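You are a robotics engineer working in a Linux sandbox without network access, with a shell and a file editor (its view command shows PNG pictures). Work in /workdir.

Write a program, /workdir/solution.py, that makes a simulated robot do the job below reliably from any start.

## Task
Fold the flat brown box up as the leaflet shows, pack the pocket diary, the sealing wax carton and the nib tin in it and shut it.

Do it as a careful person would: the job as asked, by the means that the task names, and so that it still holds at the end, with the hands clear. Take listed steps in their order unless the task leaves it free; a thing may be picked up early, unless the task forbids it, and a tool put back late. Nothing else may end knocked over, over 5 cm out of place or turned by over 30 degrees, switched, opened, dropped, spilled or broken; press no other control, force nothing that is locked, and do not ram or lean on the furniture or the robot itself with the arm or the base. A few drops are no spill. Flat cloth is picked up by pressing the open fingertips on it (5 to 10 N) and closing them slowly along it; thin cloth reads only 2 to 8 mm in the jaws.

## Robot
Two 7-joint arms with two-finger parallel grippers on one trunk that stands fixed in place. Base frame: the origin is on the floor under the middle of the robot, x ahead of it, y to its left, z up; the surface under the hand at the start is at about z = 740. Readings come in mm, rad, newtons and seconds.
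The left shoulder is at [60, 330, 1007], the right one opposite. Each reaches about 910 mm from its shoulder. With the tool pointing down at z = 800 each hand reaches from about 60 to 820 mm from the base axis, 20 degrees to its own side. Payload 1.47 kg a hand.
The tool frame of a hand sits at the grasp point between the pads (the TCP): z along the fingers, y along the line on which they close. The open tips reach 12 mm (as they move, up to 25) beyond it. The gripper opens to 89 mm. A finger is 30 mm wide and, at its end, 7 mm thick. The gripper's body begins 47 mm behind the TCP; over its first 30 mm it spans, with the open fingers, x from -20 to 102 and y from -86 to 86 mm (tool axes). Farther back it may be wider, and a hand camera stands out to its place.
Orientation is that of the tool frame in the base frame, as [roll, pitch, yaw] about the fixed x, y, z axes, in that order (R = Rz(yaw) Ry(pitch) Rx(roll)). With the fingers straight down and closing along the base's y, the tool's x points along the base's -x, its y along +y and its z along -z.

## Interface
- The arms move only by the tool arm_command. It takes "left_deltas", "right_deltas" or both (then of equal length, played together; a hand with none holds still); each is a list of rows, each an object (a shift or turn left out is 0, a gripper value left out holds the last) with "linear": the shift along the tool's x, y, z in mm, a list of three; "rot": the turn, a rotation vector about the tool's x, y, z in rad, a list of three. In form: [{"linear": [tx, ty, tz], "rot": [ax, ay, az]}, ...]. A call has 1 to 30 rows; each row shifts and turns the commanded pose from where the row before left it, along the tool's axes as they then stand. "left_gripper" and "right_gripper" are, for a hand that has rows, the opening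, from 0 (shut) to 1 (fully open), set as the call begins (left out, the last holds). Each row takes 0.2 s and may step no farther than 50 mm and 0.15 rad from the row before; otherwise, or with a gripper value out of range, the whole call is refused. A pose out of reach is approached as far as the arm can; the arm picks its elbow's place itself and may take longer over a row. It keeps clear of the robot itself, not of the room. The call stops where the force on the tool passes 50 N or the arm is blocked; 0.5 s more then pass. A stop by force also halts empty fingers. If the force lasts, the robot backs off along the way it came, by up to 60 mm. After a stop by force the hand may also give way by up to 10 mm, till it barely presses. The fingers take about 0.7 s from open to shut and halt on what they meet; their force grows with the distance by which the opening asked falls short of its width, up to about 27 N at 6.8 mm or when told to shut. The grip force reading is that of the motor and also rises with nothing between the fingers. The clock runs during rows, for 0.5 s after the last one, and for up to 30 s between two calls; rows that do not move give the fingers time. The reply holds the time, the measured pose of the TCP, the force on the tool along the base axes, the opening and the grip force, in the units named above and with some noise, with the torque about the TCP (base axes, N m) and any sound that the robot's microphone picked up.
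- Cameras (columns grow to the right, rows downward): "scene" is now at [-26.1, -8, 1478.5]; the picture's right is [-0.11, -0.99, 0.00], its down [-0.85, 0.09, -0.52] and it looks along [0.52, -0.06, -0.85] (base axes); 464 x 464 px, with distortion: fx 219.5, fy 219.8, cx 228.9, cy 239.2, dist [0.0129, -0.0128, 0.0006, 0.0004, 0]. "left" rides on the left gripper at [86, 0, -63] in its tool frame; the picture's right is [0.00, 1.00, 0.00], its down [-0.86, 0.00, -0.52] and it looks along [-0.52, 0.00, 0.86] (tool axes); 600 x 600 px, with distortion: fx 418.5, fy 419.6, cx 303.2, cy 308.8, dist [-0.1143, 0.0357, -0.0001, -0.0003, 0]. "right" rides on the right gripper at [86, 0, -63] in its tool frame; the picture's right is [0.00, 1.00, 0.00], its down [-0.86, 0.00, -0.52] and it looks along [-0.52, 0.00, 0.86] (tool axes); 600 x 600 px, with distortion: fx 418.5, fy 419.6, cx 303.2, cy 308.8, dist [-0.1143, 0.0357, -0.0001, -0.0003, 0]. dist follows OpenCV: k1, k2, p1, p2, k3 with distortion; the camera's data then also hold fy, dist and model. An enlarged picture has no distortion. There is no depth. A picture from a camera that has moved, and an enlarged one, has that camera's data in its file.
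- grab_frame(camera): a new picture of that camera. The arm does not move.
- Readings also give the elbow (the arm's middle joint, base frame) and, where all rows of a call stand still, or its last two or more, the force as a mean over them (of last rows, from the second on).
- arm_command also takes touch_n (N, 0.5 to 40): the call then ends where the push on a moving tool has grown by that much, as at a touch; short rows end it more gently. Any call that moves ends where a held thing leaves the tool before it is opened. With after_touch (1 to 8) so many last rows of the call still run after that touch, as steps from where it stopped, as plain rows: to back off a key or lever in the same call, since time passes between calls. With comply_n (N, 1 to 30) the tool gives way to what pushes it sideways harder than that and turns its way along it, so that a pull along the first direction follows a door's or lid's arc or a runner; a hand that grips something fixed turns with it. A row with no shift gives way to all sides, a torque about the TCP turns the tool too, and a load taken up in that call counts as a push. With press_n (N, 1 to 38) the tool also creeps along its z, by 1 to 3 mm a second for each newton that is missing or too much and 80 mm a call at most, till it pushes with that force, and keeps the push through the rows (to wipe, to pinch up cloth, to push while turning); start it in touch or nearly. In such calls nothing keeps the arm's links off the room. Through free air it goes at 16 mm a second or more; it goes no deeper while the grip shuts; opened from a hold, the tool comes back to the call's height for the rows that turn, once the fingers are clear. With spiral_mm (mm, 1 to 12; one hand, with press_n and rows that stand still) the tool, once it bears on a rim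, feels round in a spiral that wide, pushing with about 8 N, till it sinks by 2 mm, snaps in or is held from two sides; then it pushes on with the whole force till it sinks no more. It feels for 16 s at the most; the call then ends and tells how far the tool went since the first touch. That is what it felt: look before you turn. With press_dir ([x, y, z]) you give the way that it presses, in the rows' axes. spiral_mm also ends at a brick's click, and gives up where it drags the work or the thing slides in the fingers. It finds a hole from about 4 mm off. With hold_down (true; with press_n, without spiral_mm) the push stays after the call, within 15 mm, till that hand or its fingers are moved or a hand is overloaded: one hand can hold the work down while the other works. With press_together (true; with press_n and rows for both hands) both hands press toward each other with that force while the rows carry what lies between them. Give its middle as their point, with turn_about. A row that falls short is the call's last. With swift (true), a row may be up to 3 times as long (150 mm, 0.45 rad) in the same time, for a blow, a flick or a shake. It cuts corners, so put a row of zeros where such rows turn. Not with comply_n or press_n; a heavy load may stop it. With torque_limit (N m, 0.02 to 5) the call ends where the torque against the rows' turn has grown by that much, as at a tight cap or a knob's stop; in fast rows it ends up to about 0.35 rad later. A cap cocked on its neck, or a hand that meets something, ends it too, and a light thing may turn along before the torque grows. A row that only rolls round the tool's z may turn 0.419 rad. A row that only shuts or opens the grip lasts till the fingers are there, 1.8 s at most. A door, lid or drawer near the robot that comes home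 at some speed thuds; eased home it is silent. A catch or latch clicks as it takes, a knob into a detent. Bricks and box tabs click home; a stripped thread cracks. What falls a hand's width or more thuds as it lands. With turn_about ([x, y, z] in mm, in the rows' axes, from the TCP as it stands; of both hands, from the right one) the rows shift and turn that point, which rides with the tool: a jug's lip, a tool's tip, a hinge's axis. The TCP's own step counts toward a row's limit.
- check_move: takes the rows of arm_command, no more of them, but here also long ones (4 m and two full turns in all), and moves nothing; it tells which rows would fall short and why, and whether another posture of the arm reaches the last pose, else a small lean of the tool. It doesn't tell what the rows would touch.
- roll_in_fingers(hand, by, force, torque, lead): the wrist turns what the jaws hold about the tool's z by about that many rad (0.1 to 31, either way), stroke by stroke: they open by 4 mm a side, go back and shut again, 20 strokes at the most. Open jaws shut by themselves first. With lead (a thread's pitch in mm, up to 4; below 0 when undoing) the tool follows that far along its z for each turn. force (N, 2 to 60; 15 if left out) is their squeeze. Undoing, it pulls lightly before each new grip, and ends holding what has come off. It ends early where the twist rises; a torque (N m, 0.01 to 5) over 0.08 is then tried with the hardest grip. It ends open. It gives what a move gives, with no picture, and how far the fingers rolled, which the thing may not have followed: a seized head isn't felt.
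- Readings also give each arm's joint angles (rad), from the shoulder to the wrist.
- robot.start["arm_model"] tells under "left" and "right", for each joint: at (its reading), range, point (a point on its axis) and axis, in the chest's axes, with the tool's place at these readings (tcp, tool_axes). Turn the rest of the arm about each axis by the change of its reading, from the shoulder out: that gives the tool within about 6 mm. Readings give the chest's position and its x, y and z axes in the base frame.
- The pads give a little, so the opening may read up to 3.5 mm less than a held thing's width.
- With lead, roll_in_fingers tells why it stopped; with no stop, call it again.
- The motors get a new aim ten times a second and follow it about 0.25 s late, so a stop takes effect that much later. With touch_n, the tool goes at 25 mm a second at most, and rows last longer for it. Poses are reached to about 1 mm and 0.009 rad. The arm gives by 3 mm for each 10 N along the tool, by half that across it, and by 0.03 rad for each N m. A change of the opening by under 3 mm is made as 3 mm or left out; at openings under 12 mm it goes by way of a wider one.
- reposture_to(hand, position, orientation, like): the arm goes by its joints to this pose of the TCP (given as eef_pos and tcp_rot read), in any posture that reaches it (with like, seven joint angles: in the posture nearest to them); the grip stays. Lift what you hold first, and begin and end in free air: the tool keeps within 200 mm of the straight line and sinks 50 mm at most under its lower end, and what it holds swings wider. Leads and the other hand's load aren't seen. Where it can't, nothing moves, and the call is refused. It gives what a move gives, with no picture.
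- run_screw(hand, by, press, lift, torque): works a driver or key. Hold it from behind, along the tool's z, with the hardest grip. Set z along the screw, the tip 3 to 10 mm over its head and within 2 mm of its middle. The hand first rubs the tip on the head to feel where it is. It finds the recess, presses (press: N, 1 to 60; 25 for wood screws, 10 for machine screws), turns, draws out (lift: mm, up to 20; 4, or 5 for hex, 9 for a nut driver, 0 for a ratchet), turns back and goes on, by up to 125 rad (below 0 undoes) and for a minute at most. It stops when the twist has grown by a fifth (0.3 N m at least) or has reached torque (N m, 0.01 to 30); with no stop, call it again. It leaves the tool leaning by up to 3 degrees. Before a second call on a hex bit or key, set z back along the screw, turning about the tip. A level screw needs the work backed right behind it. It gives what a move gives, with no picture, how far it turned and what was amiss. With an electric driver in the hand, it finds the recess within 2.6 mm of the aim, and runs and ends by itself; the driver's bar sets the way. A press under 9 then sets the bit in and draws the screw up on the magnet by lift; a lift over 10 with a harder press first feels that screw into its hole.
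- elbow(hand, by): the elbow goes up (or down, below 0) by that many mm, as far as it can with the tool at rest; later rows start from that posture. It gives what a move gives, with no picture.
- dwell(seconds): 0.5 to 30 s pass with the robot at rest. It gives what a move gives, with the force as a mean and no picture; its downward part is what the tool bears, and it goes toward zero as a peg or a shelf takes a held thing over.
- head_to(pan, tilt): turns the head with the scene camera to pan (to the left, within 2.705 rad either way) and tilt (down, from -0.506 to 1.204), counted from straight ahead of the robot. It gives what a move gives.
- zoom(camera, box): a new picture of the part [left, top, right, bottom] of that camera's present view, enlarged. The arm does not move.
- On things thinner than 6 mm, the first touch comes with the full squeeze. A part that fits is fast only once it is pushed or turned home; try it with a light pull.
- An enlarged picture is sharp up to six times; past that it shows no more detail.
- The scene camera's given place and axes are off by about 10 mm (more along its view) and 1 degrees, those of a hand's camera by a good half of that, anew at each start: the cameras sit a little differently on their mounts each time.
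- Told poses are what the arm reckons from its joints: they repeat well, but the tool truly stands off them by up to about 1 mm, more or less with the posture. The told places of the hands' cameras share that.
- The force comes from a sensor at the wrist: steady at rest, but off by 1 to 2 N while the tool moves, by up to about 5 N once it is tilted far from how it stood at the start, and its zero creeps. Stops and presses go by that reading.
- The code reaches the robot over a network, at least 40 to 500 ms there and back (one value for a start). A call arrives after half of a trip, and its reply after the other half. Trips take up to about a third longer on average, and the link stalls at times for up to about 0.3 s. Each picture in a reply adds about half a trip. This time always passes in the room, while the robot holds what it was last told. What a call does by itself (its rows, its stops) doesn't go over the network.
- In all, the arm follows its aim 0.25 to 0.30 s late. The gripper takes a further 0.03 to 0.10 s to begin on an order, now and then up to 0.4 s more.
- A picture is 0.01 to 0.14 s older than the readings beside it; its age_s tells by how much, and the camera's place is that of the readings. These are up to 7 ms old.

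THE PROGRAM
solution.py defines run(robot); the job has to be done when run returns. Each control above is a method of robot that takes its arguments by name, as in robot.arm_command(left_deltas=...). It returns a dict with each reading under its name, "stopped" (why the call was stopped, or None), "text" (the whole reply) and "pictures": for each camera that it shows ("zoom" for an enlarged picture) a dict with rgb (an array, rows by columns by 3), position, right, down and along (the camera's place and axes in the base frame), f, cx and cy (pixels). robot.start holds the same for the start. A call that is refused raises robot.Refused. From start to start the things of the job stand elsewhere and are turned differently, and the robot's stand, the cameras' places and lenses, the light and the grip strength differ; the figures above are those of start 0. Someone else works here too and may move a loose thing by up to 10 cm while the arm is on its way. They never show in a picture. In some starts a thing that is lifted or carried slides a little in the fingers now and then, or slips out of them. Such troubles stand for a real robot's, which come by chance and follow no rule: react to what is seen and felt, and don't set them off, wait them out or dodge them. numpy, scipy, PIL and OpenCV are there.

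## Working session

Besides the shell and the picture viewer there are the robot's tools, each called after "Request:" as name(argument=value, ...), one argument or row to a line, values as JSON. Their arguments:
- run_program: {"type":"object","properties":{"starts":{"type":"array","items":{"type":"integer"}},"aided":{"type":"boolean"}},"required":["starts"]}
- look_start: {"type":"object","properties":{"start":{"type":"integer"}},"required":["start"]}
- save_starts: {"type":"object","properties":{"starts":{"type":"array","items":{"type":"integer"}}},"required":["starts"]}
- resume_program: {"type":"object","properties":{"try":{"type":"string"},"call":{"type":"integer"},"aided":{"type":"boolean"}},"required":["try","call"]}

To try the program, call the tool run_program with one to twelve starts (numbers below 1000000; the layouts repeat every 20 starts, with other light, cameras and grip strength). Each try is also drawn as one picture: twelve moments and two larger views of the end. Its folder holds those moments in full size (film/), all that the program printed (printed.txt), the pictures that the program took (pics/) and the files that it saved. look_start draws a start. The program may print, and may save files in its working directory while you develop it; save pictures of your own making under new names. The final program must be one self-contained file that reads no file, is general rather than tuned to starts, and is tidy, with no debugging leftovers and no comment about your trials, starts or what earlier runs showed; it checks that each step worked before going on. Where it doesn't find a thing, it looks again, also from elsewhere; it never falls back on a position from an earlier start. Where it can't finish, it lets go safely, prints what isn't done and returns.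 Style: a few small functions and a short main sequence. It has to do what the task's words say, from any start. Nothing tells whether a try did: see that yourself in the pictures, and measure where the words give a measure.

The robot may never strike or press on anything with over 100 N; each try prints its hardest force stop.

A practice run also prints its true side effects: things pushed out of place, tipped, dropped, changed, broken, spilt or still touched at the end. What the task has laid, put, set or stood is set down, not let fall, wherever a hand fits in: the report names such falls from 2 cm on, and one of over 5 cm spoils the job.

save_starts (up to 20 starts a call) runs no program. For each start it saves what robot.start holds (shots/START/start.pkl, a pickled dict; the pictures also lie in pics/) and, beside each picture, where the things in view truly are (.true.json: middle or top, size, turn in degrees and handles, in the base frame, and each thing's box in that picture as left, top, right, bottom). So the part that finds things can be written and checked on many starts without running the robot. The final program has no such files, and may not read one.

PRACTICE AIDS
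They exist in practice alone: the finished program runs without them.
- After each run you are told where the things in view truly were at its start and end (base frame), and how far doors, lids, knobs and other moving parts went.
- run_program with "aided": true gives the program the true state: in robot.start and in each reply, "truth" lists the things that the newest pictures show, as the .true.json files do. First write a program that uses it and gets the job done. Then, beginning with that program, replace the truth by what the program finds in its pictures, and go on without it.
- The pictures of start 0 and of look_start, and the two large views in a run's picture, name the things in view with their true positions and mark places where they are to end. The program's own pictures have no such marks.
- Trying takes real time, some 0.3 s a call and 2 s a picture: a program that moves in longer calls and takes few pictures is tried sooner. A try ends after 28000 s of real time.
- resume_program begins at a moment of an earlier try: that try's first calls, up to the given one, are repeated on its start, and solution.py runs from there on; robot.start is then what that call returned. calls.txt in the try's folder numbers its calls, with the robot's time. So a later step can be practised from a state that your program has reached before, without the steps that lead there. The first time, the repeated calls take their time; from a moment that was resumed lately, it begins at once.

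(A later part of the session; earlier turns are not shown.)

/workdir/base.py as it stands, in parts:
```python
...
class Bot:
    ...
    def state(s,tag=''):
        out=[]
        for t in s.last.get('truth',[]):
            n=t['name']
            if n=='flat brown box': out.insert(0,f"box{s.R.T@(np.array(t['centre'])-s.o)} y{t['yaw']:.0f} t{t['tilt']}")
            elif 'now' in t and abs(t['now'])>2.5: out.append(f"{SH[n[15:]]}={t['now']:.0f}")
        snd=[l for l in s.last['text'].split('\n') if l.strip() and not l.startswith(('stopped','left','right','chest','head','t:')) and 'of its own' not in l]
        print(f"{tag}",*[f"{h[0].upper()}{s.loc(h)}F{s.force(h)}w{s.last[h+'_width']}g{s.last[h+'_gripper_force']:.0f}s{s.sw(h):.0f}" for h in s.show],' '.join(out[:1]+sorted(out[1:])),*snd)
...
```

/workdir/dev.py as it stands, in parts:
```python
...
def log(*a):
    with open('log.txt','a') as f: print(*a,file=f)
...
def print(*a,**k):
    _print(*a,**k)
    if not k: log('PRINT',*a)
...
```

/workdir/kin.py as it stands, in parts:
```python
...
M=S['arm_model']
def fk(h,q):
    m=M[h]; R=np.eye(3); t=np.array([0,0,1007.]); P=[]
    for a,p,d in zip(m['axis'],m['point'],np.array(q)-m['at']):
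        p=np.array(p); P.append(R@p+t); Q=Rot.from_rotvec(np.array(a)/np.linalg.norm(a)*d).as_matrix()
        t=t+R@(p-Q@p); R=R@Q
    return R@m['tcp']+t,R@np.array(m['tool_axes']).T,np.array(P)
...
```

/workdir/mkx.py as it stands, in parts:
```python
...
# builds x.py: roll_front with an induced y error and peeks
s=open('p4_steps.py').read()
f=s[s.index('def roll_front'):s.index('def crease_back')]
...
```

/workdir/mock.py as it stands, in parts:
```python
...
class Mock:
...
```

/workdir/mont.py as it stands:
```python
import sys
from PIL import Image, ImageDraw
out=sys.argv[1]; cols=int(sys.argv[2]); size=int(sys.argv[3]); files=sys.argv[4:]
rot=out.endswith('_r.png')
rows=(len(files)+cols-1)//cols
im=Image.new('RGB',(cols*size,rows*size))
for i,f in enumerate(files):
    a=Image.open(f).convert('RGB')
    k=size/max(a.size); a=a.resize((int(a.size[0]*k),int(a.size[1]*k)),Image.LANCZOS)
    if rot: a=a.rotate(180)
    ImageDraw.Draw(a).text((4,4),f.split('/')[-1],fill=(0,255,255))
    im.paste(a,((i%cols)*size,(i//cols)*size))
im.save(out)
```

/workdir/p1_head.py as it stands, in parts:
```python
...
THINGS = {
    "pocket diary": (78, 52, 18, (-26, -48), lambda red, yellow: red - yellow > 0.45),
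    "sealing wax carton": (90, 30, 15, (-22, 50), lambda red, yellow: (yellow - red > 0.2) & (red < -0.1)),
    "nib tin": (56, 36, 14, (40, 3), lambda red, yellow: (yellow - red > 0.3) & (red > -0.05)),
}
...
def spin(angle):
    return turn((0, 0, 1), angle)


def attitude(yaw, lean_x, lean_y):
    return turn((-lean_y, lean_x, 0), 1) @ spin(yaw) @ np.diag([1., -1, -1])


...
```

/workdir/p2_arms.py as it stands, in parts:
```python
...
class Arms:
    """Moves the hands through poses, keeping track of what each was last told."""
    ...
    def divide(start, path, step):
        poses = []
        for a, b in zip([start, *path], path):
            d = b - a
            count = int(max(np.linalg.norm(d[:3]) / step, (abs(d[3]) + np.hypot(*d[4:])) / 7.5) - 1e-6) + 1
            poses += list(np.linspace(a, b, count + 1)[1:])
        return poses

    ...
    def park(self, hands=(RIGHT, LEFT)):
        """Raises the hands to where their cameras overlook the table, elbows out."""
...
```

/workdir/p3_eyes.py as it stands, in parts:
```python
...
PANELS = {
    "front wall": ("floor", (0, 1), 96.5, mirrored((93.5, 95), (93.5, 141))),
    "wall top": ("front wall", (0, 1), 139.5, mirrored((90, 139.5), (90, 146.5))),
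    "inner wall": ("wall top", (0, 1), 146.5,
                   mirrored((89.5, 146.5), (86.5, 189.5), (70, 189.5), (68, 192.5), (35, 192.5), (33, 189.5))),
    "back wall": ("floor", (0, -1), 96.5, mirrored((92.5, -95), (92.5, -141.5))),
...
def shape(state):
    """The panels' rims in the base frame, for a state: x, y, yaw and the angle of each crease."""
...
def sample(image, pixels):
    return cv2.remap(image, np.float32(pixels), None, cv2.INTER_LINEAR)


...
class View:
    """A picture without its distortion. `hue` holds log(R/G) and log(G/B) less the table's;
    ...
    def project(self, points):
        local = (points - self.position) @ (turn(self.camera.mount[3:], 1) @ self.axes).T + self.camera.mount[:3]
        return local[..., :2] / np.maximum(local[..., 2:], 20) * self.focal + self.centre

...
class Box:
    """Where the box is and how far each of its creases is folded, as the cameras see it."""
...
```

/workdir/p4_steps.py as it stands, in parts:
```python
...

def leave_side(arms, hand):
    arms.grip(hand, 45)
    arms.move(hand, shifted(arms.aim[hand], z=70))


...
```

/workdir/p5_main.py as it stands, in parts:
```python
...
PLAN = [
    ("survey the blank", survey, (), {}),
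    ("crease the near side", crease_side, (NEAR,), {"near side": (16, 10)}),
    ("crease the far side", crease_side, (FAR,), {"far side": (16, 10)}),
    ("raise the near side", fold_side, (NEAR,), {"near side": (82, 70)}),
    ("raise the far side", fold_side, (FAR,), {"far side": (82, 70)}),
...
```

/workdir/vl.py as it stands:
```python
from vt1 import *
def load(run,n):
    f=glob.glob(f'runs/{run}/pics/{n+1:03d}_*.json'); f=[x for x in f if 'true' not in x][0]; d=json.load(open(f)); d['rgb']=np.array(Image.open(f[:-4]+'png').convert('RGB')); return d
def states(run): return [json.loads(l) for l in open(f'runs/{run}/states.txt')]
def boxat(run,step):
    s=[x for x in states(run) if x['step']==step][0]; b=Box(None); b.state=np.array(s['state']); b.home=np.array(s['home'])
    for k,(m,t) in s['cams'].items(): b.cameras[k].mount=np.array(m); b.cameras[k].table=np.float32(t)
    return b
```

View /tmp/a.png

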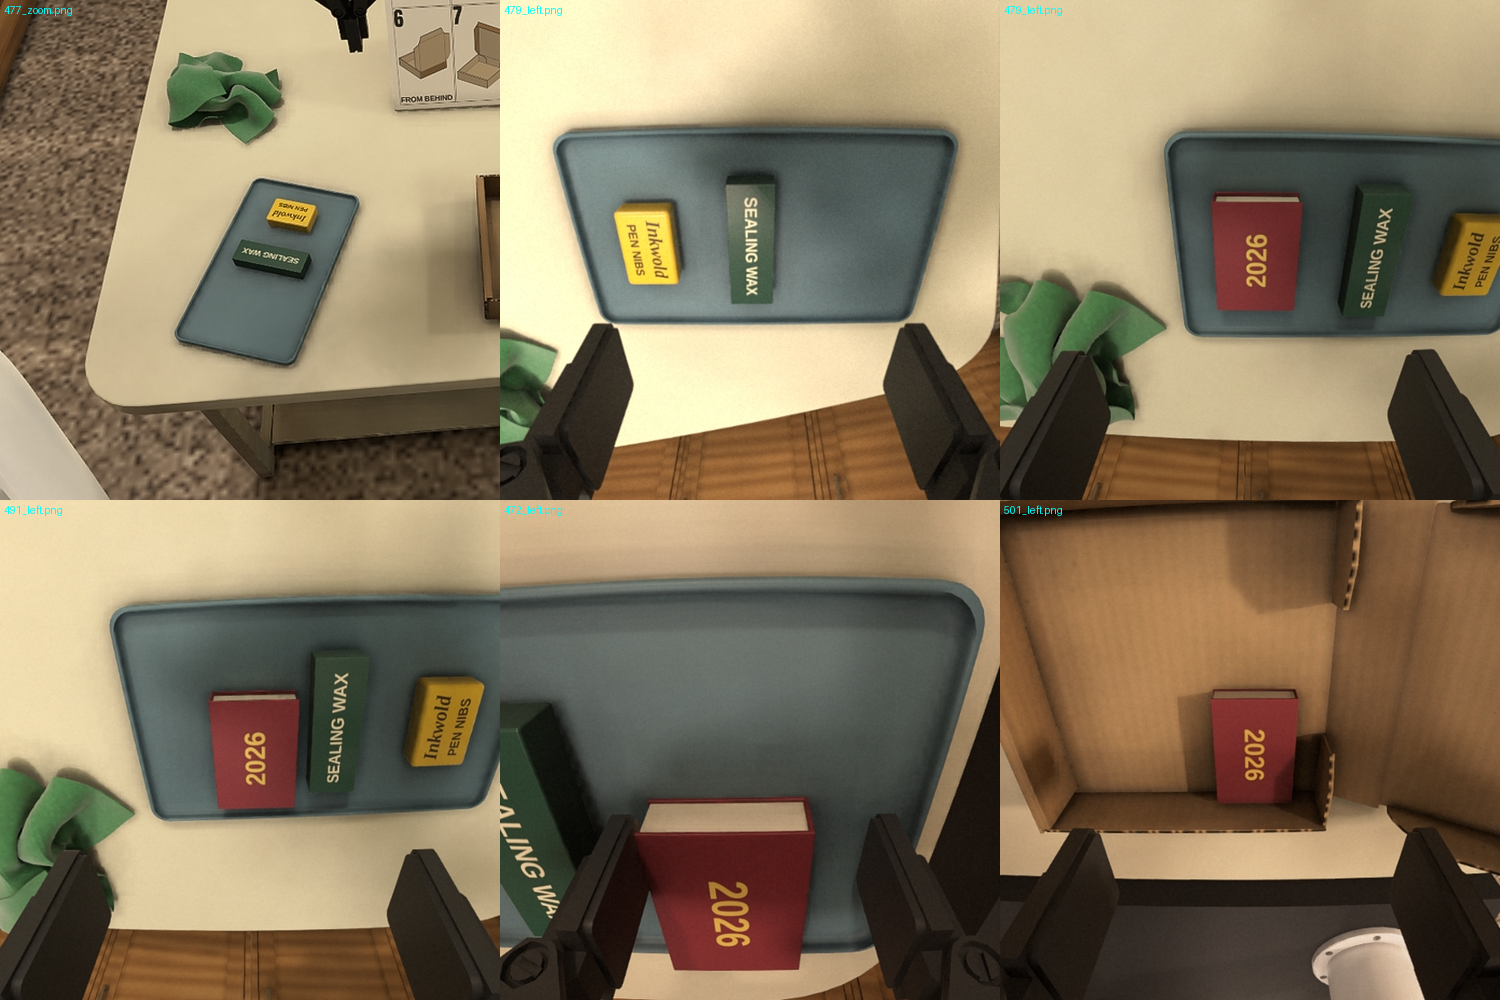

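```bash
cd /workdir && cat vt1.py | head -20; ls runs/048_start57/pics | grep 479; cat runs/048_start57/pics/479_left.json | cut -c1-900; ls -d runs/04[1248]*
```

```text
import pickle,sys,time,glob,json
exec(open('p1_head.py').read()); exec(open('p3_eyes.py').read())
np.set_printoptions(precision=1,suppress=True,linewidth=200)
from PIL import Image
AB={'far side':'Sf','near side':'Sn','front wall':'F','wall top':'T','inner wall':'I','back wall':'B','lid':'L','flap':'Fl','far wing':'Wf','near wing':'Wn','far front ear':'Eff','near front ear':'Efn','far back ear':'Ebf','near back ear':'Ebn'}
BA={v:k for k,v in AB.items()}
class Fake:
    def __init__(s): s.d=None; s.wide=None; s.w=False
    def head_to(s,**k): pass
    def grab_frame(s,camera): return {'pictures':{camera:s.wide if camera=='scene' else s.d['pics'][camera]}}
    def zoom(s,camera,box): return {'pictures':{'zoom':s.d['pics']['scene']}}
def draw(views,st,name):
    ims=[]
    for v in views:
        im=np.uint8(np.dstack([127+127*v.card]*3))
        for r in shape(st): cv2.polylines(im,[np.int32(v.project(r.mean(1))*16)],True,(255,0,0),1,shift=4)
        ims.append(cv2.resize(im,(600,600)))
    Image.fromarray(np.hstack(ims)).save(name)
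def calib(run):
    L=[pickle.load(open(f'runs/{run}/look{i:02d}.pkl','rb')) for i in range(3)]
479_left.json
479_left.png
{"position": [437.1, 97.6, 952.7], "right": [-0.947, 0.3212, 0.0001], "down": [0.2748, 0.81, 0.5181], "along": [0.1663, 0.4907, -0.8553], "f": 418.5, "cx": 303.2, "cy": 308.8, "fy": 419.6, "dist": [-0.1143, 0.0357, -0.0001, -0.0003, 0], "model": "radial", "age_s": 0.04}
runs/041_start21
runs/041_start23
runs/041_start25
runs/041_start27
runs/041_start30
runs/041_start33
runs/041_start34
runs/041_start38
runs/042_start22
runs/042_start24
runs/042_start28
runs/042_start29
runs/042_start31
runs/042_start32
runs/042_start35
runs/042_start36
runs/042_start38
runs/042_start6
runs/044_start32
runs/044_start40
runs/044_start41
runs/044_start43
runs/044_start44
runs/044_start45
runs/044_start46
runs/044_start47
runs/044_start49
runs/044_start57
runs/044_start59
runs/044_start60
runs/048_start32
runs/048_start41
runs/048_start45
runs/048_start47
runs/048_start57
runs/048_start62
runs/048_start63
runs/048_start68
runs/048_start70
runs/048_start73
runs/048_start74
runs/048_start75
```

```bash
cd /workdir && awk '/STEP 9/{p=1} p' runs/048_start62/log.txt | cut -c1-260 | head -30; grep HOME runs/048*/log.txt; grep -n -B7 "PRINT Letting" runs/048_start73/log.txt | cut -c1-260
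```

```text
STEP 9 crease_back() c295
  crease_back:672 L[-92.8  -0.2  93.8]F[-0.2 -0.4  1.4]w40.0 R[  11.6 -109.3   81.5]F[ 1.1 -0.4 -1. ]w0.0
  check c299 t446 [ 513.7 -162.3    1. ] err[-0.3  0.7 -0. ]
  hold_down:509 R[  11.8 -108.9   24. ]F[ 1.5 -0.4 -0.7]w0.0
  hold_down:509 R[  12.  -108.8   11.6]F[ 1.2 -0.5 -0.1]w0.0
  hold_down:509 R[  12.2 -108.8   11. ]F[-6.9 -3.4 20.8]w0.0
  check c305 t451 [ 513.7 -162.3    1. ] err[-1.3 -0.3 -0. ]
  take_side:597 L[-93.2   0.3  24.3]F[ 0.2 -0.3  1.4]w40.0
  take_side:598 L[-90.9   0.8  25. ]F[ 2.6 -1.5  1.6]w3.2
  check c310 t455 [ 513.7 -162.3    1. ] err[-0.3 -0.3 -0. ]
  crease_back:675 L[-90.9 -62.8  96.1]F[4.7 2.4 0.8]w2.9 ERR[ 0.5  4.9 -0.3 -0.1 -0.2 -0.3]
  crease_back:677 L[-90.9 -60.4  94.9]F[2.  3.6 1.7]w2.9
PRINT Letting go and looking again: an arm does not get where it should
  let_go:180 L[-91.  -60.3  95.1]F[-0.1 -0.6  1.2]w18.7
  let_go:184 L[-92.9 -68.9 148.1]F[-0.1 -0.6  1.4]w18.7
  let_go:184 L[-93.2 -69.  152.1]F[-0.2 -0.4  1.3]w18.7
PRINT Stopped: an arm does not get where it should. Not done: crease the back wall; raise the back wall; crease the lid's wings and flap; fold the lid's wings in; pack the pocket diary; pack the sealing wax carton; pack the nib tin; shut the lid.
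runs/048_start32/log.txt:HOME [ 465. -150.    0.]
runs/048_start41/log.txt:HOME [ 410. -150.    0.]
runs/048_start45/log.txt:HOME [ 405. -175.    0.]
runs/048_start47/log.txt:HOME [ 380. -180.    0.]
runs/048_start57/log.txt:HOME [ 460. -150.    0.]
runs/048_start62/log.txt:HOME [ 520. -150.    0.]
runs/048_start63/log.txt:HOME [ 415. -150.    0.]
runs/048_start68/log.txt:HOME [ 400. -150.    0.]
runs/048_start70/log.txt:HOME [ 465. -150.    0.]
runs/048_start73/log.txt:HOME [ 365. -200.    0.]
runs/048_start74/log.txt:HOME [ 400. -150.    0.]
runs/048_start75/log.txt:HOME [ 415. -170.    0.]
131-  check c177 t347 [ 375.8 -203.1   -2.3] err[ 0.8 -0.1 -0.3]
132-  hold_down:509 L[-0.2 53.8 13.9]F[0.3 0.  0.4]w49.6
133-  hold_down:509 L[-0.7 53.8  1.9]F[ 0.  -1.   0.8]w49.6
134-  hold_down:509 L[-0.5 52.9  1.1]F[-2.6  4.3 13.6]w51.2
135-  check c183 t355 [ 375.8 -203.1   -2.3] err[0.8 0.9 0.7]
136-  fold_ears:582 R[-132.7 -120.2   78.5]F[-0.4 -0.4  0. ]w0.0
137-  fold_ears:583 R[-132.3 -120.2   76.2]F[-0.4 -0.2 -0.1]w0.0
138:PRINT Letting go and looking again: an arm does not get where it should
--
147-  check c198 t380 [ 375.9 -203.6   -2.3] err[0.9 0.4 0.7]
148-  hold_down:509 L[ 0.1 55.2 12.6]F[-0.6 -0.5  0.4]w49.6
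149-  hold_down:509 L[ 0.9 54.8  1.7]F[0.2 0.2 0.8]w49.6
150-  hold_down:509 L[ 0.9 53.6  0.8]F[-2.3  3.4 13.9]w51.5
151-  check c204 t388 [ 375.9 -203.6   -2.3] err[0.9 0.4 0.7]
152-  fold_ears:582 R[-131.4 -120.9   79.5]F[-0.6 -0.4  0.4]w0.0
153-  fold_ears:583 R[-131.7 -120.7   78.4]F[-0.4 -0.2  0.2]w0.0
154:PRINT Letting go and looking again: an arm does not get where it should
--
163-  check c219 t416 [ 376.1 -203.7   -2.3] err[1.1 0.3 0.7]
164-  hold_down:509 L[ 0.8 54.3 12.7]F[-0.2  0.2  0.6]w50.4
165-  hold_down:509 L[ 0.9 54.2  1.6]F[-0.   0.3  1.2]w50.4
166-  hold_down:509 L[ 1.5 52.2  1.9]F[ 0.3  0.5 12.1]w44.8
167-  check c225 t424 [ 376.1 -203.7   -2.3] err[0.1 0.3 0.7]
168-  fold_ears:582 R[-130.9 -117.9   78. ]F[-0.4 -0.2  0.3]w0.0
169-  fold_ears:583 R[-131.3 -117.8   74.3]F[-0.4 -0.1  0.3]w0.0
170:PRINT Letting go and looking again: an arm does not get where it should
--
204-  hold_down:509 L[  1.5 108.1   4.3]F[0.4 0.4 1.1]w0.0
205-  hold_down:509 L[  2.  107.2   3.1]F[-4.6  6.6 21.7]w0.0
206-  check c276 t519 [ 376.4 -205.1   -2.2] err[0.4 0.9 0.8]
207-  take_side:597 R[ 91.1 -33.6  22.1]F[-0.7 -0.3 -0.4]w50.1
208-  take_side:598 R[ 91.5 -34.   22.3]F[ 0.7 -0.2  1.3]w3.1
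209-  check c281 t524 [ 376.4 -205.1   -2.2] err[-0.6  1.9 -0.2]
210-  crease_front:622 R[ 90.9  18.3 109.3]F[-0.6 -0.   0.1]w0.0 stopped in row 13 (right hand): the held thing left the tool; the commanded pose is now the measured one
211:PRINT Letting go and looking again: what was held has slipped out of the fingers
```

```bash
cd /workdir && cat kin.py; sed -n 120,175p runs/048_start73/log.txt | grep -n "repose\|STEP\|LOOK" | cut -c1-220; grep -n "repose\|STEP" runs/048_start62/log.txt | cut -c1-200 | tail -12
```

```text
import pickle,numpy as np
from scipy.spatial.transform import Rotation as Rot
from scipy.optimize import least_squares
from base import attitude
np.set_printoptions(precision=2,suppress=True,linewidth=200)
S=pickle.load(open('/workdir/shots/0/start.pkl','rb'))
M=S['arm_model']
def fk(h,q):
    m=M[h]; R=np.eye(3); t=np.array([0,0,1007.]); P=[]
    for a,p,d in zip(m['axis'],m['point'],np.array(q)-m['at']):
        p=np.array(p); P.append(R@p+t); Q=Rot.from_rotvec(np.array(a)/np.linalg.norm(a)*d).as_matrix()
        t=t+R@(p-Q@p); R=R@Q
    return R@m['tcp']+t,R@np.array(m['tool_axes']).T,np.array(P)
def swivel(h,q):
    P=fk(h,q)[2]; s,e,w=P[0],P[3],P[4]; u=(w-s)/np.linalg.norm(w-s)
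    up=np.array([0,0,1])-u*u[2]; up/=np.linalg.norm(up); out=np.cross(u,up)*(1 if h=='right' else -1)
    return np.degrees(np.arctan2((e-s)@out,(e-s)@up))
def ik(h,pose,sw,q0=None):
    R=attitude(*pose[3:]); p=np.array(pose[:3])-R[:,2]*24.4
    d=p[:2]-[60,330 if h=='left' else -330]; az=np.arctan2(d[1],d[0])
    if q0 is None: q0=[-az,0.3,0.1,1.5,0,1.2,np.radians(pose[3]-360)-az] if h=='left' else [az,0.3,0.1,1.5,0,1.2,az-np.radians(pose[3])]
    def f(q):
        a,B,_=fk(h,q); return np.r_[a-p,200*Rot.from_matrix(B@R.T).as_rotvec(),swivel(h,q)-sw]
    r=least_squares(f,q0); return r.x,np.abs(r.fun).max()
if __name__=='__main__':
    for h in M: print(h,swivel(h,M[h]['at']),fk(h,M[h]['at'])[1].round(2).tolist())
    print(swivel('right',[0.935,0.476,-0.757,2.178,0.525,0.763,-1.634]),fk('right',[0.935,0.476,-0.757,2.178,0.525,0.763,-1.634])[2][[3,4,6]])
    print(swivel('left',[1.676,0.592,-0.459,1.869,0.286,0.721,-0.621]),fk('left',[1.676,0.592,-0.459,1.869,0.286,0.721,-0.621])[2][[3,4,6]])
    for sw in (0,20,40,60):
        for h,p in (('right',[450,-330,950,90,0,0]),('right',[510,-240,745,90,0,0]),('left',[400,100,950,270,0,0]),('left',[300,-190,745,270,0,0])):
            q,e=ik(h,p,sw); print(sw,h,p[:3],q,round(e,1),fk(h,q)[2][3].round())
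8:  repose left [-0.278, 0.379, 0.984, 1.506, -0.314, 1.417, 0.721] -> [-0.424, 0.559, 1.292, 1.478, -0.541, 1.504, 0.859] None
9:LOOK c173 t340 [ 375.8 -203.1   -2.3] err[ 0.8 -0.1 -0.3] Efn=84 Eff=82/91 | Sf:80
10:STEP 6 fold_ears(-1,) c173
25:  repose right [-0.485, 0.112, 0.665, 1.684, -0.068, 1.368, 0.192] -> [-1.091, 0.517, 1.56, 1.658, -0.517, 1.491, 0.517] None
26:LOOK c194 t374 [ 375.9 -203.6   -2.3] err[0.9 0.4 0.7] Ebn=87 Ebf=-2/-1 | Sf:80 Eff:91
41:  repose right [-0.545, 0.115, 0.726, 1.682, -0.075, 1.377, 0.192] -> [-1.096, 0.515, 1.566, 1.66, -0.517, 1.492, 0.511] None
42:LOOK c215 t408 [ 376.1 -203.7   -2.3] err[1.1 0.3 0.7] Ebn=87 Ebf=-2/-1 | Sf:80 Eff:91
64:STEP 2 crease_side(1,) c87
83:  repose left [-0.377, 0.492, 1.178, 1.482, -0.452, 1.471, 0.801] -> [-0.421, 0.553, 1.278, 1.473, -0.527, 1.503, 0.846] None
85:STEP 3 fold_side(-1,) c114
101:STEP 4 fold_side(1,) c136
117:STEP 5 fold_ears(1,) c158
137:  repose right [-1.098, 0.389, 1.477, 1.677, -0.391, 1.433, 0.424] -> [-1.098, 0.515, 1.566, 1.663, -0.518, 1.485, 0.513] None
138:  repose left [-0.356, 0.461, 1.138, 1.491, -0.422, 1.459, 0.791] -> [-0.422, 0.56, 1.288, 1.475, -0.539, 1.506, 0.86] None
140:STEP 6 fold_ears(-1,) c188
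161:STEP 7 crease_front() c216
181:STEP 8 roll_front() c244
219:  repose left [-0.246, 0.384, 0.955, 1.492, -0.316, 1.426, 0.719] -> [-0.429, 0.56, 1.295, 1.48, -0.541, 1.501, 0.859] None
221:STEP 9 crease_back() c295
```

View /workdir/runs/048_start62/film.png

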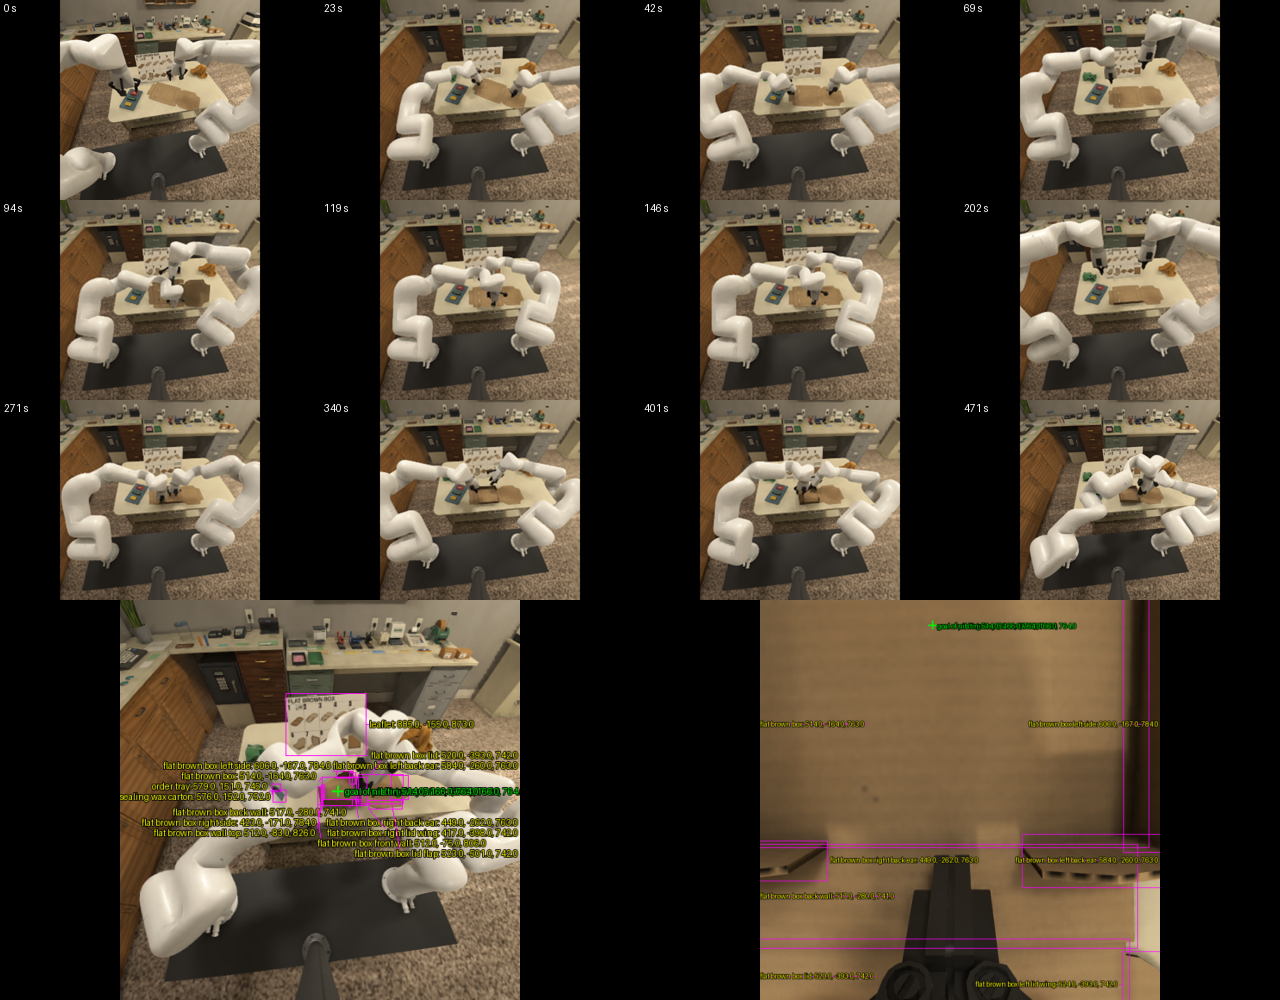

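```bash
cd /workdir && cat mock.py; python3 - <<'EOF'
from kin import *
for h in M:
    print(h,M[h]['range']); p,R,P=fk(h,M[h]['at']); print(((P-p)@R).round(0)); print(P.round(0))
EOF
grep -h HOME runs/04[1248]*/log.txt | sort | uniq -c
```

```text
import pickle,json,glob,numpy as np,os,sys
from scipy.spatial.transform import Rotation as Rot
class Mock:
    class Refused(Exception): pass
    def __init__(s):
        s.start=pickle.load(open('/workdir/shots/0/start.pkl','rb'))
        T=json.load(open(glob.glob('/workdir/shots/0/pics/*scene.true.json')[0])); s.T=T if isinstance(T,list) else T['things']
        s.start['truth']=s.T; s.r=dict(s.start); s.n=0
    def rep(s,why=None): s.r['stopped']=why; s.r['text']=''; s.n+=1; return dict(s.r)
    def arm_command(s,**k):
        why=None; L=set()
        for h in('left','right'):
            rows=k.get(h+'_deltas')
            if not rows: assert h+'_gripper' not in k; continue
            assert 1<=len(rows)<=30; L.add(len(rows)); json.dumps(k)
            p=np.array(s.r[h+'_eef_pos'],float); R=Rot.from_euler('xyz',s.r[h+'_tcp_rot']).as_matrix()
            for r in rows[:len(rows)//2] if 'touch_n' in k else rows:
                assert np.linalg.norm(r['linear'])<=50 and np.linalg.norm(r['rot'])<=0.15,r
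                p=p+R@r['linear']; R=R@Rot.from_rotvec(r['rot']).as_matrix()
            s.r[h+'_eef_pos']=p.tolist(); s.r[h+'_tcp_rot']=Rot.from_matrix(R).as_euler('xyz').tolist()
            if h+'_gripper' in k:
                assert 0<=k[h+'_gripper']<=1
                f=sys._getframe(); names=[]
                while f: names.append(f.f_code.co_name); f=f.f_back
                s.r[h+'_width']=max(k[h+'_gripper']*88.8,3 if 'grasp' in names and 'pack' not in names else 9 if 'roll_front' in names and h=='left' else WID() if 'pack' in names and 'park' not in names else 0)
        assert len(L)==1; s.r['t']+=0.2*L.pop()+0.6
        return s.rep('changed by as much' if k.get('touch_n',6)!=6 else None)
    def reposture_to(s,hand,position,orientation,like): s.r[hand+'_eef_pos']=position; s.r[hand+'_tcp_rot']=orientation; s.r[hand+'_joint angles']=like; return s.rep()
    def dwell(s,seconds): s.r['t']+=seconds; return s.rep()
    def head_to(s,pan,tilt): return s.rep()
    def grab_frame(s,camera): return dict(pictures={camera:WIDE if camera=='scene' else LOOK()['pics'][camera]},truth=list(LOOK()['truth'].values()))
    def zoom(s,camera,box): return dict(pictures={'zoom':LOOK()['pics']['scene']},truth=list(LOOK()['truth'].values()))
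R='/workdir/runs/040_start0/'
WIDE=pickle.load(open(R+'scene.pkl','rb'))['pic']; L=[pickle.load(open(f,'rb')) for f in sorted(glob.glob(R+'look*.pkl'))]; L={l['tag'].split(':')[0]+(':in' if l['tag'].endswith(':in') else ''):l for l in L}
def frames():
    f=sys._getframe(); o={}
    while f: o[f.f_code.co_name]=f; f=f.f_back
    return o
def WID(): return frames()['pack'].f_locals['width']
def LOOK():
    F=frames()
    if 'carry_out' not in F: return L['start']
    i=F['carry_out'].f_locals['i']-1
    if i<0: return L['start' if 'slide_blank' in F else 'slide']
    name=F['carry_out'].f_locals['step'].__name__
    if name in F and 'look' in F: return L[f'{i}:in']
    if name in F and not ('search' in F and 'close_in' not in F): i-=1
    return L[str(i) if i>=0 else 'slide']
if __name__=='__main__':
    sys.path.insert(0,'/workdir'); os.makedirs('/tmp/mock',exist_ok=True); os.chdir('/tmp/mock'); os.system('rm -f log.txt states.txt')
    import solution; m=Mock(); solution.run(m); print(m.n,'calls',m.r['t'])
left [[-3.05433, 3.05433], [-2.02458, 2.05949], [-3.05433, 3.05433], [-0.05236, 3.15905], [-3.05433, 3.05433], [-1.65806, 3.10669], [-3.05433, 3.05433]]
[[ 418.   92.  -32.]
 [ 418.   92.  -32.]
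 [ 416.  226. -292.]
 [ 368.  209. -301.]
 [  63.   43. -247.]
 [  63.   43. -247.]
 [   0.    0. -150.]]
[[  60.  330. 1007.]
 [  60.  330. 1007.]
 [  62.  464. 1268.]
 [ 111.  446. 1276.]
 [ 416.  280. 1222.]
 [ 416.  280. 1222.]
 [ 478.  238. 1125.]]
right [[-3.05433, 3.05433], [-2.02458, 2.05949], [-3.05433, 3.05433], [-0.05236, 3.15905], [-3.05433, 3.05433], [-1.65806, 3.10669], [-3.05433, 3.05433]]
[[ 364. -146.   44.]
 [ 364. -146.   44.]
 [ 382. -284. -213.]
 [ 339. -259. -230.]
 [  57.  -50. -247.]
 [  57.  -50. -247.]
 [  -0.    0. -150.]]
[[  60. -330. 1007.]
 [  60. -330. 1007.]
 [  42. -469. 1264.]
 [  86. -444. 1281.]
 [ 367. -234. 1298.]
 [ 367. -234. 1298.]
 [ 424. -184. 1201.]]
      1 HOME [ 365. -200.    0.]
      1 HOME [ 380. -180.    0.]
      1 HOME [ 385. -190.    0.]
      1 HOME [ 390. -170.    0.]
      1 HOME [ 395. -180.    0.]
      1 HOME [ 395. -185.    0.]
     13 HOME [ 400. -150.    0.]
      1 HOME [ 400. -210.    0.]
      1 HOME [ 405. -175.    0.]
      4 HOME [ 410. -150.    0.]
      2 HOME [ 410. -180.    0.]
      1 HOME [ 415. -150.    0.]
      1 HOME [ 415. -170.    0.]
      1 HOME [ 415. -175.    0.]
      1 HOME [ 420. -150.    0.]
      1 HOME [ 460. -150.    0.]
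      6 HOME [ 465. -150.    0.]
      1 HOME [ 510. -150.    0.]
      2 HOME [ 510. -170.    0.]
      1 HOME [ 520. -150.    0.]
```

```bash
cd /workdir && cat > reach.py <<'EOF'
import sys,numpy as np,collections
src=''.join(open(f).read() for f in ['p1_head.py','p2_arms.py','p3_eyes.py','p4_steps.py','p5_main.py'])
exec(compile(src,'solution.py','exec'))
from mock import Mock
np.set_printoptions(precision=0,suppress=True,linewidth=200)
SH={'left':np.array([60,330,1007.]),'right':np.array([60,-330,1007.])}
def metrics(h,p):
    z=attitude(*p[3:])[:,2]; A=p[:3]-(247+24.4)*z; d=SH[h]-A; ax=d@z; rho=np.linalg.norm(d-ax*z)
    return np.hypot(rho-76,ax), np.hypot(*d[:2])
def trace(home):
    m=Mock(); arms=Arms(m); box=Box(m); box.state[:3]=home; box.home=np.array(home,float)
    box.check_unmoved=lambda:None; box.look=lambda *a:None
    out=[]; old=Arms.play
    def play(self,paths,widths,step=40,**o):
        f=sys._getframe(1)
        while f.f_code.co_name in('move','grip','grasp','play','touch','pin','lift','hover','hold_down','take_side','leave_side','twist'): f=f.f_back
        for h,path in paths.items():
            for p in self.divide(self.aim[h],path,step): out.append((f.f_code.co_name,f.f_lineno,h,p,*metrics(h,p)))
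        return old(self,paths,widths,step,**o)
    Arms.play=play
    arms.park()
    for _,step,a,folds in PLAN:
        if step.__name__ not in('survey','pack'): step(arms,box,*a); arms.park()
        for k,(u,_) in folds.items(): box.state[3+list(PANELS).index(k)]=u
    Arms.play=old
    return out
for home in eval(sys.argv[1]):
    o=trace(home); far={}; near={}
    for n,l,h,p,D,r in o:
        k=f'{n}:{l}{h[0]}'
        if n!='park':
            if D>far.get(k,0): far[k]=D
            if r<near.get(k,999): near[k]=r
    print(home,'\n  far ',*[f'{k}={v:.0f}' for k,v in sorted(far.items(),key=lambda x:-x[1])[:9]],'\n  near',*[f'{k}={v:.0f}' for k,v in sorted(near.items(),key=lambda x:x[1])[:7]])
EOF
python3 reach.py "[(514,-162,1),(520,-150,0),(376,-203,-2),(380,-180,0),(400,-210,0),(400,-150,0),(510,-170,0)]"
```

```text
(514, -162, 1) 
  far  crease_back:675l=652 crease_back:677l=652 crease_lid:726r=633 fold_wings:746l=626 crease_lid:728r=625 crease_lid:727r=625 fold_wings:755l=624 fold_wings:745l=622 fold_ears:582l=621 
  near fold_ears:579r=328 fold_ears:582r=328 fold_ears:583r=328 fold_ears:584r=340 fold_wings:748r=354 fold_wings:749r=354 fold_wings:750r=357
(520, -150, 0) 
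  far  crease_back:675l=642 crease_back:677l=642 crease_lid:726r=623 fold_ears:582l=623 fold_ears:583l=621 fold_wings:746l=620 fold_wings:755l=618 fold_wings:745l=616 crease_lid:728r=616 
  near fold_ears:579r=334 fold_ears:582r=334 fold_ears:583r=334 fold_ears:584r=346 fold_wings:748r=348 fold_wings:749r=348 fold_wings:750r=351
(376, -203, -2) 
  far  crease_back:675l=625 crease_back:677l=625 fold_wings:746l=582 fold_wings:755l=580 fold_wings:745l=577 crease_side:551l=567 crease_side:553l=561 fold_ears:582l=547 roll_front:647l=545 
  near fold_ears:579r=180 fold_ears:582r=180 fold_ears:583r=180 fold_ears:584r=193 fold_ears:586r=238 fold_wings:748r=250 fold_wings:749r=250
(380, -180, 0) 
  far  crease_back:675l=609 crease_back:677l=609 fold_wings:746l=565 fold_wings:755l=563 fold_wings:745l=560 crease_side:551l=550 crease_side:553l=544 fold_wings:743l=542 crease_lid:726r=541 
  near fold_ears:579r=191 fold_ears:582r=191 fold_ears:583r=191 fold_ears:584r=203 fold_wings:748r=247 fold_wings:749r=247 fold_ears:586r=248
(400, -210, 0) 
  far  crease_back:675l=644 crease_back:677l=644 fold_wings:746l=601 fold_wings:755l=598 fold_wings:745l=596 crease_side:551l=585 crease_side:553l=579 crease_lid:726r=576 face_lid:693r=572 
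  near fold_ears:579r=208 fold_ears:582r=208 fold_ears:583r=208 fold_ears:584r=221 fold_ears:586r=266 fold_wings:748r=282 fold_wings:749r=282
(400, -150, 0) 
  far  crease_back:675l=589 crease_back:677l=589 fold_wings:746l=550 fold_wings:755l=547 fold_wings:745l=545 fold_wings:743l=541 face_lid:691l=540 fold_side:564l=539 crease_back:672l=539 
  near fold_ears:579r=217 fold_ears:582r=217 fold_ears:583r=217 fold_ears:584r=229 fold_wings:748r=243 fold_wings:749r=243 fold_wings:750r=246
(510, -170, 0) 
  far  crease_back:675l=654 crease_back:677l=654 fold_wings:746l=629 crease_lid:726r=627 fold_wings:755l=627 fold_ears:582l=625 fold_wings:745l=625 fold_ears:583l=624 crease_lid:728r=620 
  near fold_ears:579r=321 fold_ears:582r=321 fold_ears:583r=321 fold_ears:584r=333 fold_wings:748r=348 fold_wings:749r=348 fold_wings:750r=351
```

```bash
cd /workdir && cat > vs1.py <<'EOF'
from vl import *
import re,os
def cases(runs):
    for run in runs:
        run=run.split('/')[-1]
        if not os.path.exists(f'runs/{run}/states.txt') or not any(s['step']==13 for s in states(run)): continue
        last={}
        calls=[l.split() for l in open(f'runs/{run}/calls.txt') if l[0].isdigit()]
        pics=[int(os.path.basename(f).split('_')[0]) for f in sorted(glob.glob(f'runs/{run}/pics/*.png'),key=lambda f:int(os.path.basename(f).split('_')[0]))]
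        files={ }
        for f in glob.glob(f'runs/{run}/pics/*.json'):
            if 'true' not in f: files[f]=json.load(open(f))['position']
        for l in open(f'runs/{run}/log.txt'):
            m=re.match(r'  spot c(\d+) (.*?) \[(.*?)\] (None|\[(.*?)\])( err\[(.*?)\])?',l)
            if not m: continue
            pos=np.array(m[3].split(),float); name=m[2]; p=None if m[4]=='None' else np.array(m[5].split(),float)
            if p is not None and m[7]: last[name]=p-np.array(m[7].split(),float)
            if pos[0]<0: continue
            f=[f for f,q in files.items() if np.abs(q-pos).max()<0.06 and 'left' in f]
            if not f: continue
            f=min(f,key=lambda f:abs(int(os.path.basename(f).split('_')[0])-int(m[1])-44))
            yield run,f,name,p,last.get(name)
def view(run,f,B={}):
    if run not in B: B[run]=boxat(run,13)
    d=json.load(open(f)); d['rgb']=np.array(Image.open(f[:-4]+'png').convert('RGB')); return View(d,B[run].cameras['left'])
if __name__=='__main__':
    C=list(cases(sorted(glob.glob('runs/04[1248]*')))); pickle.dump(C,open('/tmp/cases.pkl','wb')); print(len(C))
    np.set_printoptions(precision=2); seen=set()
    for run,f,name,p,t in C:
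        if p is None: print('NONE',f,name,json.load(open(f))['position'][2])
    for run,f,name,p,t in C:
        v=None
        if (run,name) in seen or t is None: continue
        seen.add((run,name)); v=view(run,f); L,W,H=THINGS[name][:3]
        g=np.dstack([*np.mgrid[-L/2+4:L/2-4:1,-W/2+4:W/2-4:1],np.zeros(np.mgrid[-L/2+4:L/2-4:1,-W/2+4:W/2-4:1][0].shape)])@spin(t[2]).T+[*t[:2],761]
        h=sample(v.hue,v.project(g)).reshape(-1,2)+v.camera.table; li=sample(v.light,v.project(g))
        g2=g+spin(t[2])@[0,W/2+8,-18]; g2=g2[:,g2.shape[1]//2-2:g2.shape[1]//2+2]; h2=sample(v.hue,v.project(g2)).reshape(-1,2)+v.camera.table
        if name[0]=='s': print(run[4:],'table',v.camera.table,'wax',np.median(h,0)-v.camera.table,int(np.median(li)),'tray',np.median(h2,0)-v.camera.table,int(np.median(sample(v.light,v.project(g2)))))
EOF
python3 vs1.py
```

```text
190
NONE runs/042_start31/pics/469_left.json sealing wax carton 836.4
NONE runs/042_start35/pics/466_left.json sealing wax carton 835.9
NONE runs/042_start36/pics/481_left.json sealing wax carton 833.6
NONE runs/044_start44/pics/484_left.json sealing wax carton 835.2
NONE runs/044_start60/pics/509_left.json sealing wax carton 835.9
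NONE runs/048_start41/pics/488_left.json sealing wax carton 835.2
NONE runs/048_start45/pics/484_left.json sealing wax carton 836.2
NONE runs/048_start47/pics/527_left.json sealing wax carton 835.6
NONE runs/048_start57/pics/479_left.json sealing wax carton 952.7
NONE runs/048_start57/pics/489_left.json sealing wax carton 952.3
NONE runs/048_start57/pics/500_left.json sealing wax carton 953.7
NONE runs/048_start57/pics/511_left.json sealing wax carton 953.7
NONE runs/048_start74/pics/472_left.json pocket diary 834.9
NONE runs/048_start75/pics/503_left.json sealing wax carton 835.8
start21 table [0.09 0.23] wax [-0.32  0.07] 52 tray [-0.22 -0.16] 56
start23 table [0.12 0.27] wax [-0.35  0.08] 67 tray [-0.21 -0.16] 52
start25 table [0.11 0.23] wax [-0.4   0.08] 63 tray [-0.23 -0.19] 62
start27 table [0.09 0.23] wax [-0.27  0.08] 70 tray [-0.19 -0.17] 66
start30 table [0.05 0.21] wax [-0.36  0.04] 76 tray [-0.23 -0.19] 79
start33 table [0.09 0.23] wax [-0.37  0.07] 66 tray [-0.23 -0.19] 73
start34 table [0.06 0.22] wax [-0.33  0.05] 68 tray [-0.21 -0.19] 82
start22 table [0.1  0.22] wax [-0.33  0.07] 61 tray [-0.2  -0.16] 47
start24 table [0.13 0.21] wax [-0.3   0.06] 56 tray [-0.22 -0.18] 63
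start28 table [0.1  0.23] wax [-0.28  0.03] 87 tray [-0.2  -0.18] 81
start29 table [0.12 0.25] wax [-0.33  0.07] 62 tray [-0.22 -0.17] 64
start31 table [0.11 0.2 ] wax [-0.37  0.08] 50 tray [-0.19 -0.14] 39
start35 table [0.1  0.24] wax [-0.3   0.05] 63 tray [-0.22 -0.18] 70
start36 table [0.2  0.29] wax [-0.28  0.08] 63 tray [-0.19 -0.16] 51
start38 table [0.12 0.24] wax [-0.37  0.07] 53 tray [-0.24 -0.19] 54
start6 table [0.08 0.25] wax [-0.31  0.05] 68 tray [-0.21 -0.17] 67
start40 table [0.09 0.19] wax [-0.32  0.07] 58 tray [-0.23 -0.17] 66
start43 table [0.1  0.21] wax [-0.36  0.08] 59 tray [-0.21 -0.16] 40
start44 table [0.09 0.22] wax [-0.25  0.06] 57 tray [-0.21 -0.17] 51
start46 table [0.07 0.19] wax [-0.29  0.06] 50 tray [-0.21 -0.18] 49
start49 table [0.1  0.24] wax [-0.29  0.06] 56 tray [-0.21 -0.18] 57
start60 table [0.07 0.2 ] wax [-0.3   0.06] 59 tray [-0.23 -0.17] 60
start32 table [0.1  0.24] wax [-0.32  0.05] 53 tray [-0.22 -0.18] 48
start41 table [0.06 0.2 ] wax [-0.33  0.06] 65 tray [-0.22 -0.17] 66
start45 table [0.1  0.23] wax [-0.38  0.08] 69 tray [-0.2  -0.17] 58
start47 table [0.09 0.22] wax [-0.34  0.07] 73 tray [-0.23 -0.19] 76
start57 table [0.1  0.22] wax [-0.2  -0.01] 111 tray [-0.18 -0.19] 115
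start63 table [0.15 0.25] wax [-0.37  0.08] 58 tray [-0.2  -0.17] 42
start68 table [0.12 0.21] wax [-0.29  0.02] 98 tray [-0.19 -0.19] 85
start73 table [0.13 0.26] wax [-0.39  0.08] 49 tray [-0.25 -0.18] 54
start75 table [0.11 0.23] wax [-0.27  0.06] 58 tray [-0.21 -0.17] 60
```

```bash
cd /workdir && python3 - <<'EOF'
import json,glob
T=json.load(open(glob.glob('shots/0/pics/*scene.true.json')[0])); T=T if isinstance(T,list) else T['things']
for t in T:
    if 'flat' not in t['name']: print({k:v for k,v in t.items() if k!='box'})
EOF
python3 mont.py /tmp/a.png 4 380 runs/042_start31/pics/469_left.png runs/044_start44/pics/484_left.png runs/048_start47/pics/527_left.png runs/048_start75/pics/503_left.png runs/048_start74/pics/478_left.png $(ls runs/048_start41/pics/49[2-6]_left.png | head -1) $(ls runs/048_start68/pics/*_left.png | awk -F'[/_]' '$5>=485' | sed -n '3p;7p')
```

```text
{'name': 'pocket diary', 'centre': [463.0, 251.0, 752.0], 'size': [78.0, 52.0, 17.0], 'yaw': -21.0, 'tilt': 0, 'foot_top_z': [744.0, 761.0]}
{'name': 'sealing wax carton', 'centre': [436.0, 181.0, 752.0], 'size': [90.0, 30.0, 17.0], 'yaw': -21.0, 'tilt': 0, 'foot_top_z': [744.0, 761.0]}
{'name': 'nib tin', 'centre': [411.0, 117.0, 752.0], 'size': [56.0, 36.0, 17.0], 'yaw': -21.0, 'tilt': 0, 'foot_top_z': [744.0, 761.0]}
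{'name': 'order tray', 'centre': [437.0, 184.0, 745.0], 'size': [150.0, 250.0, 10.0], 'yaw': -21.0, 'tilt': 0, 'foot_top_z': [740.0, 750.0]}
{'name': 'green cloth', 'centre': [673.0, 250.0, 761.0], 'corners': [[708.0, 166.0, 763.0], [767.0, 300.0, 744.0], [621.0, 315.0, 752.0], [581.0, 206.0, 743.0]], 'top_z': 795.0, 'own_corners': [[708.0, 166.0, 763.0], [581.0, 206.0, 743.0], [641.0, 226.0, 783.0], [766.0, 237.0, 741.0]], 'lies_open': 0.3}
```

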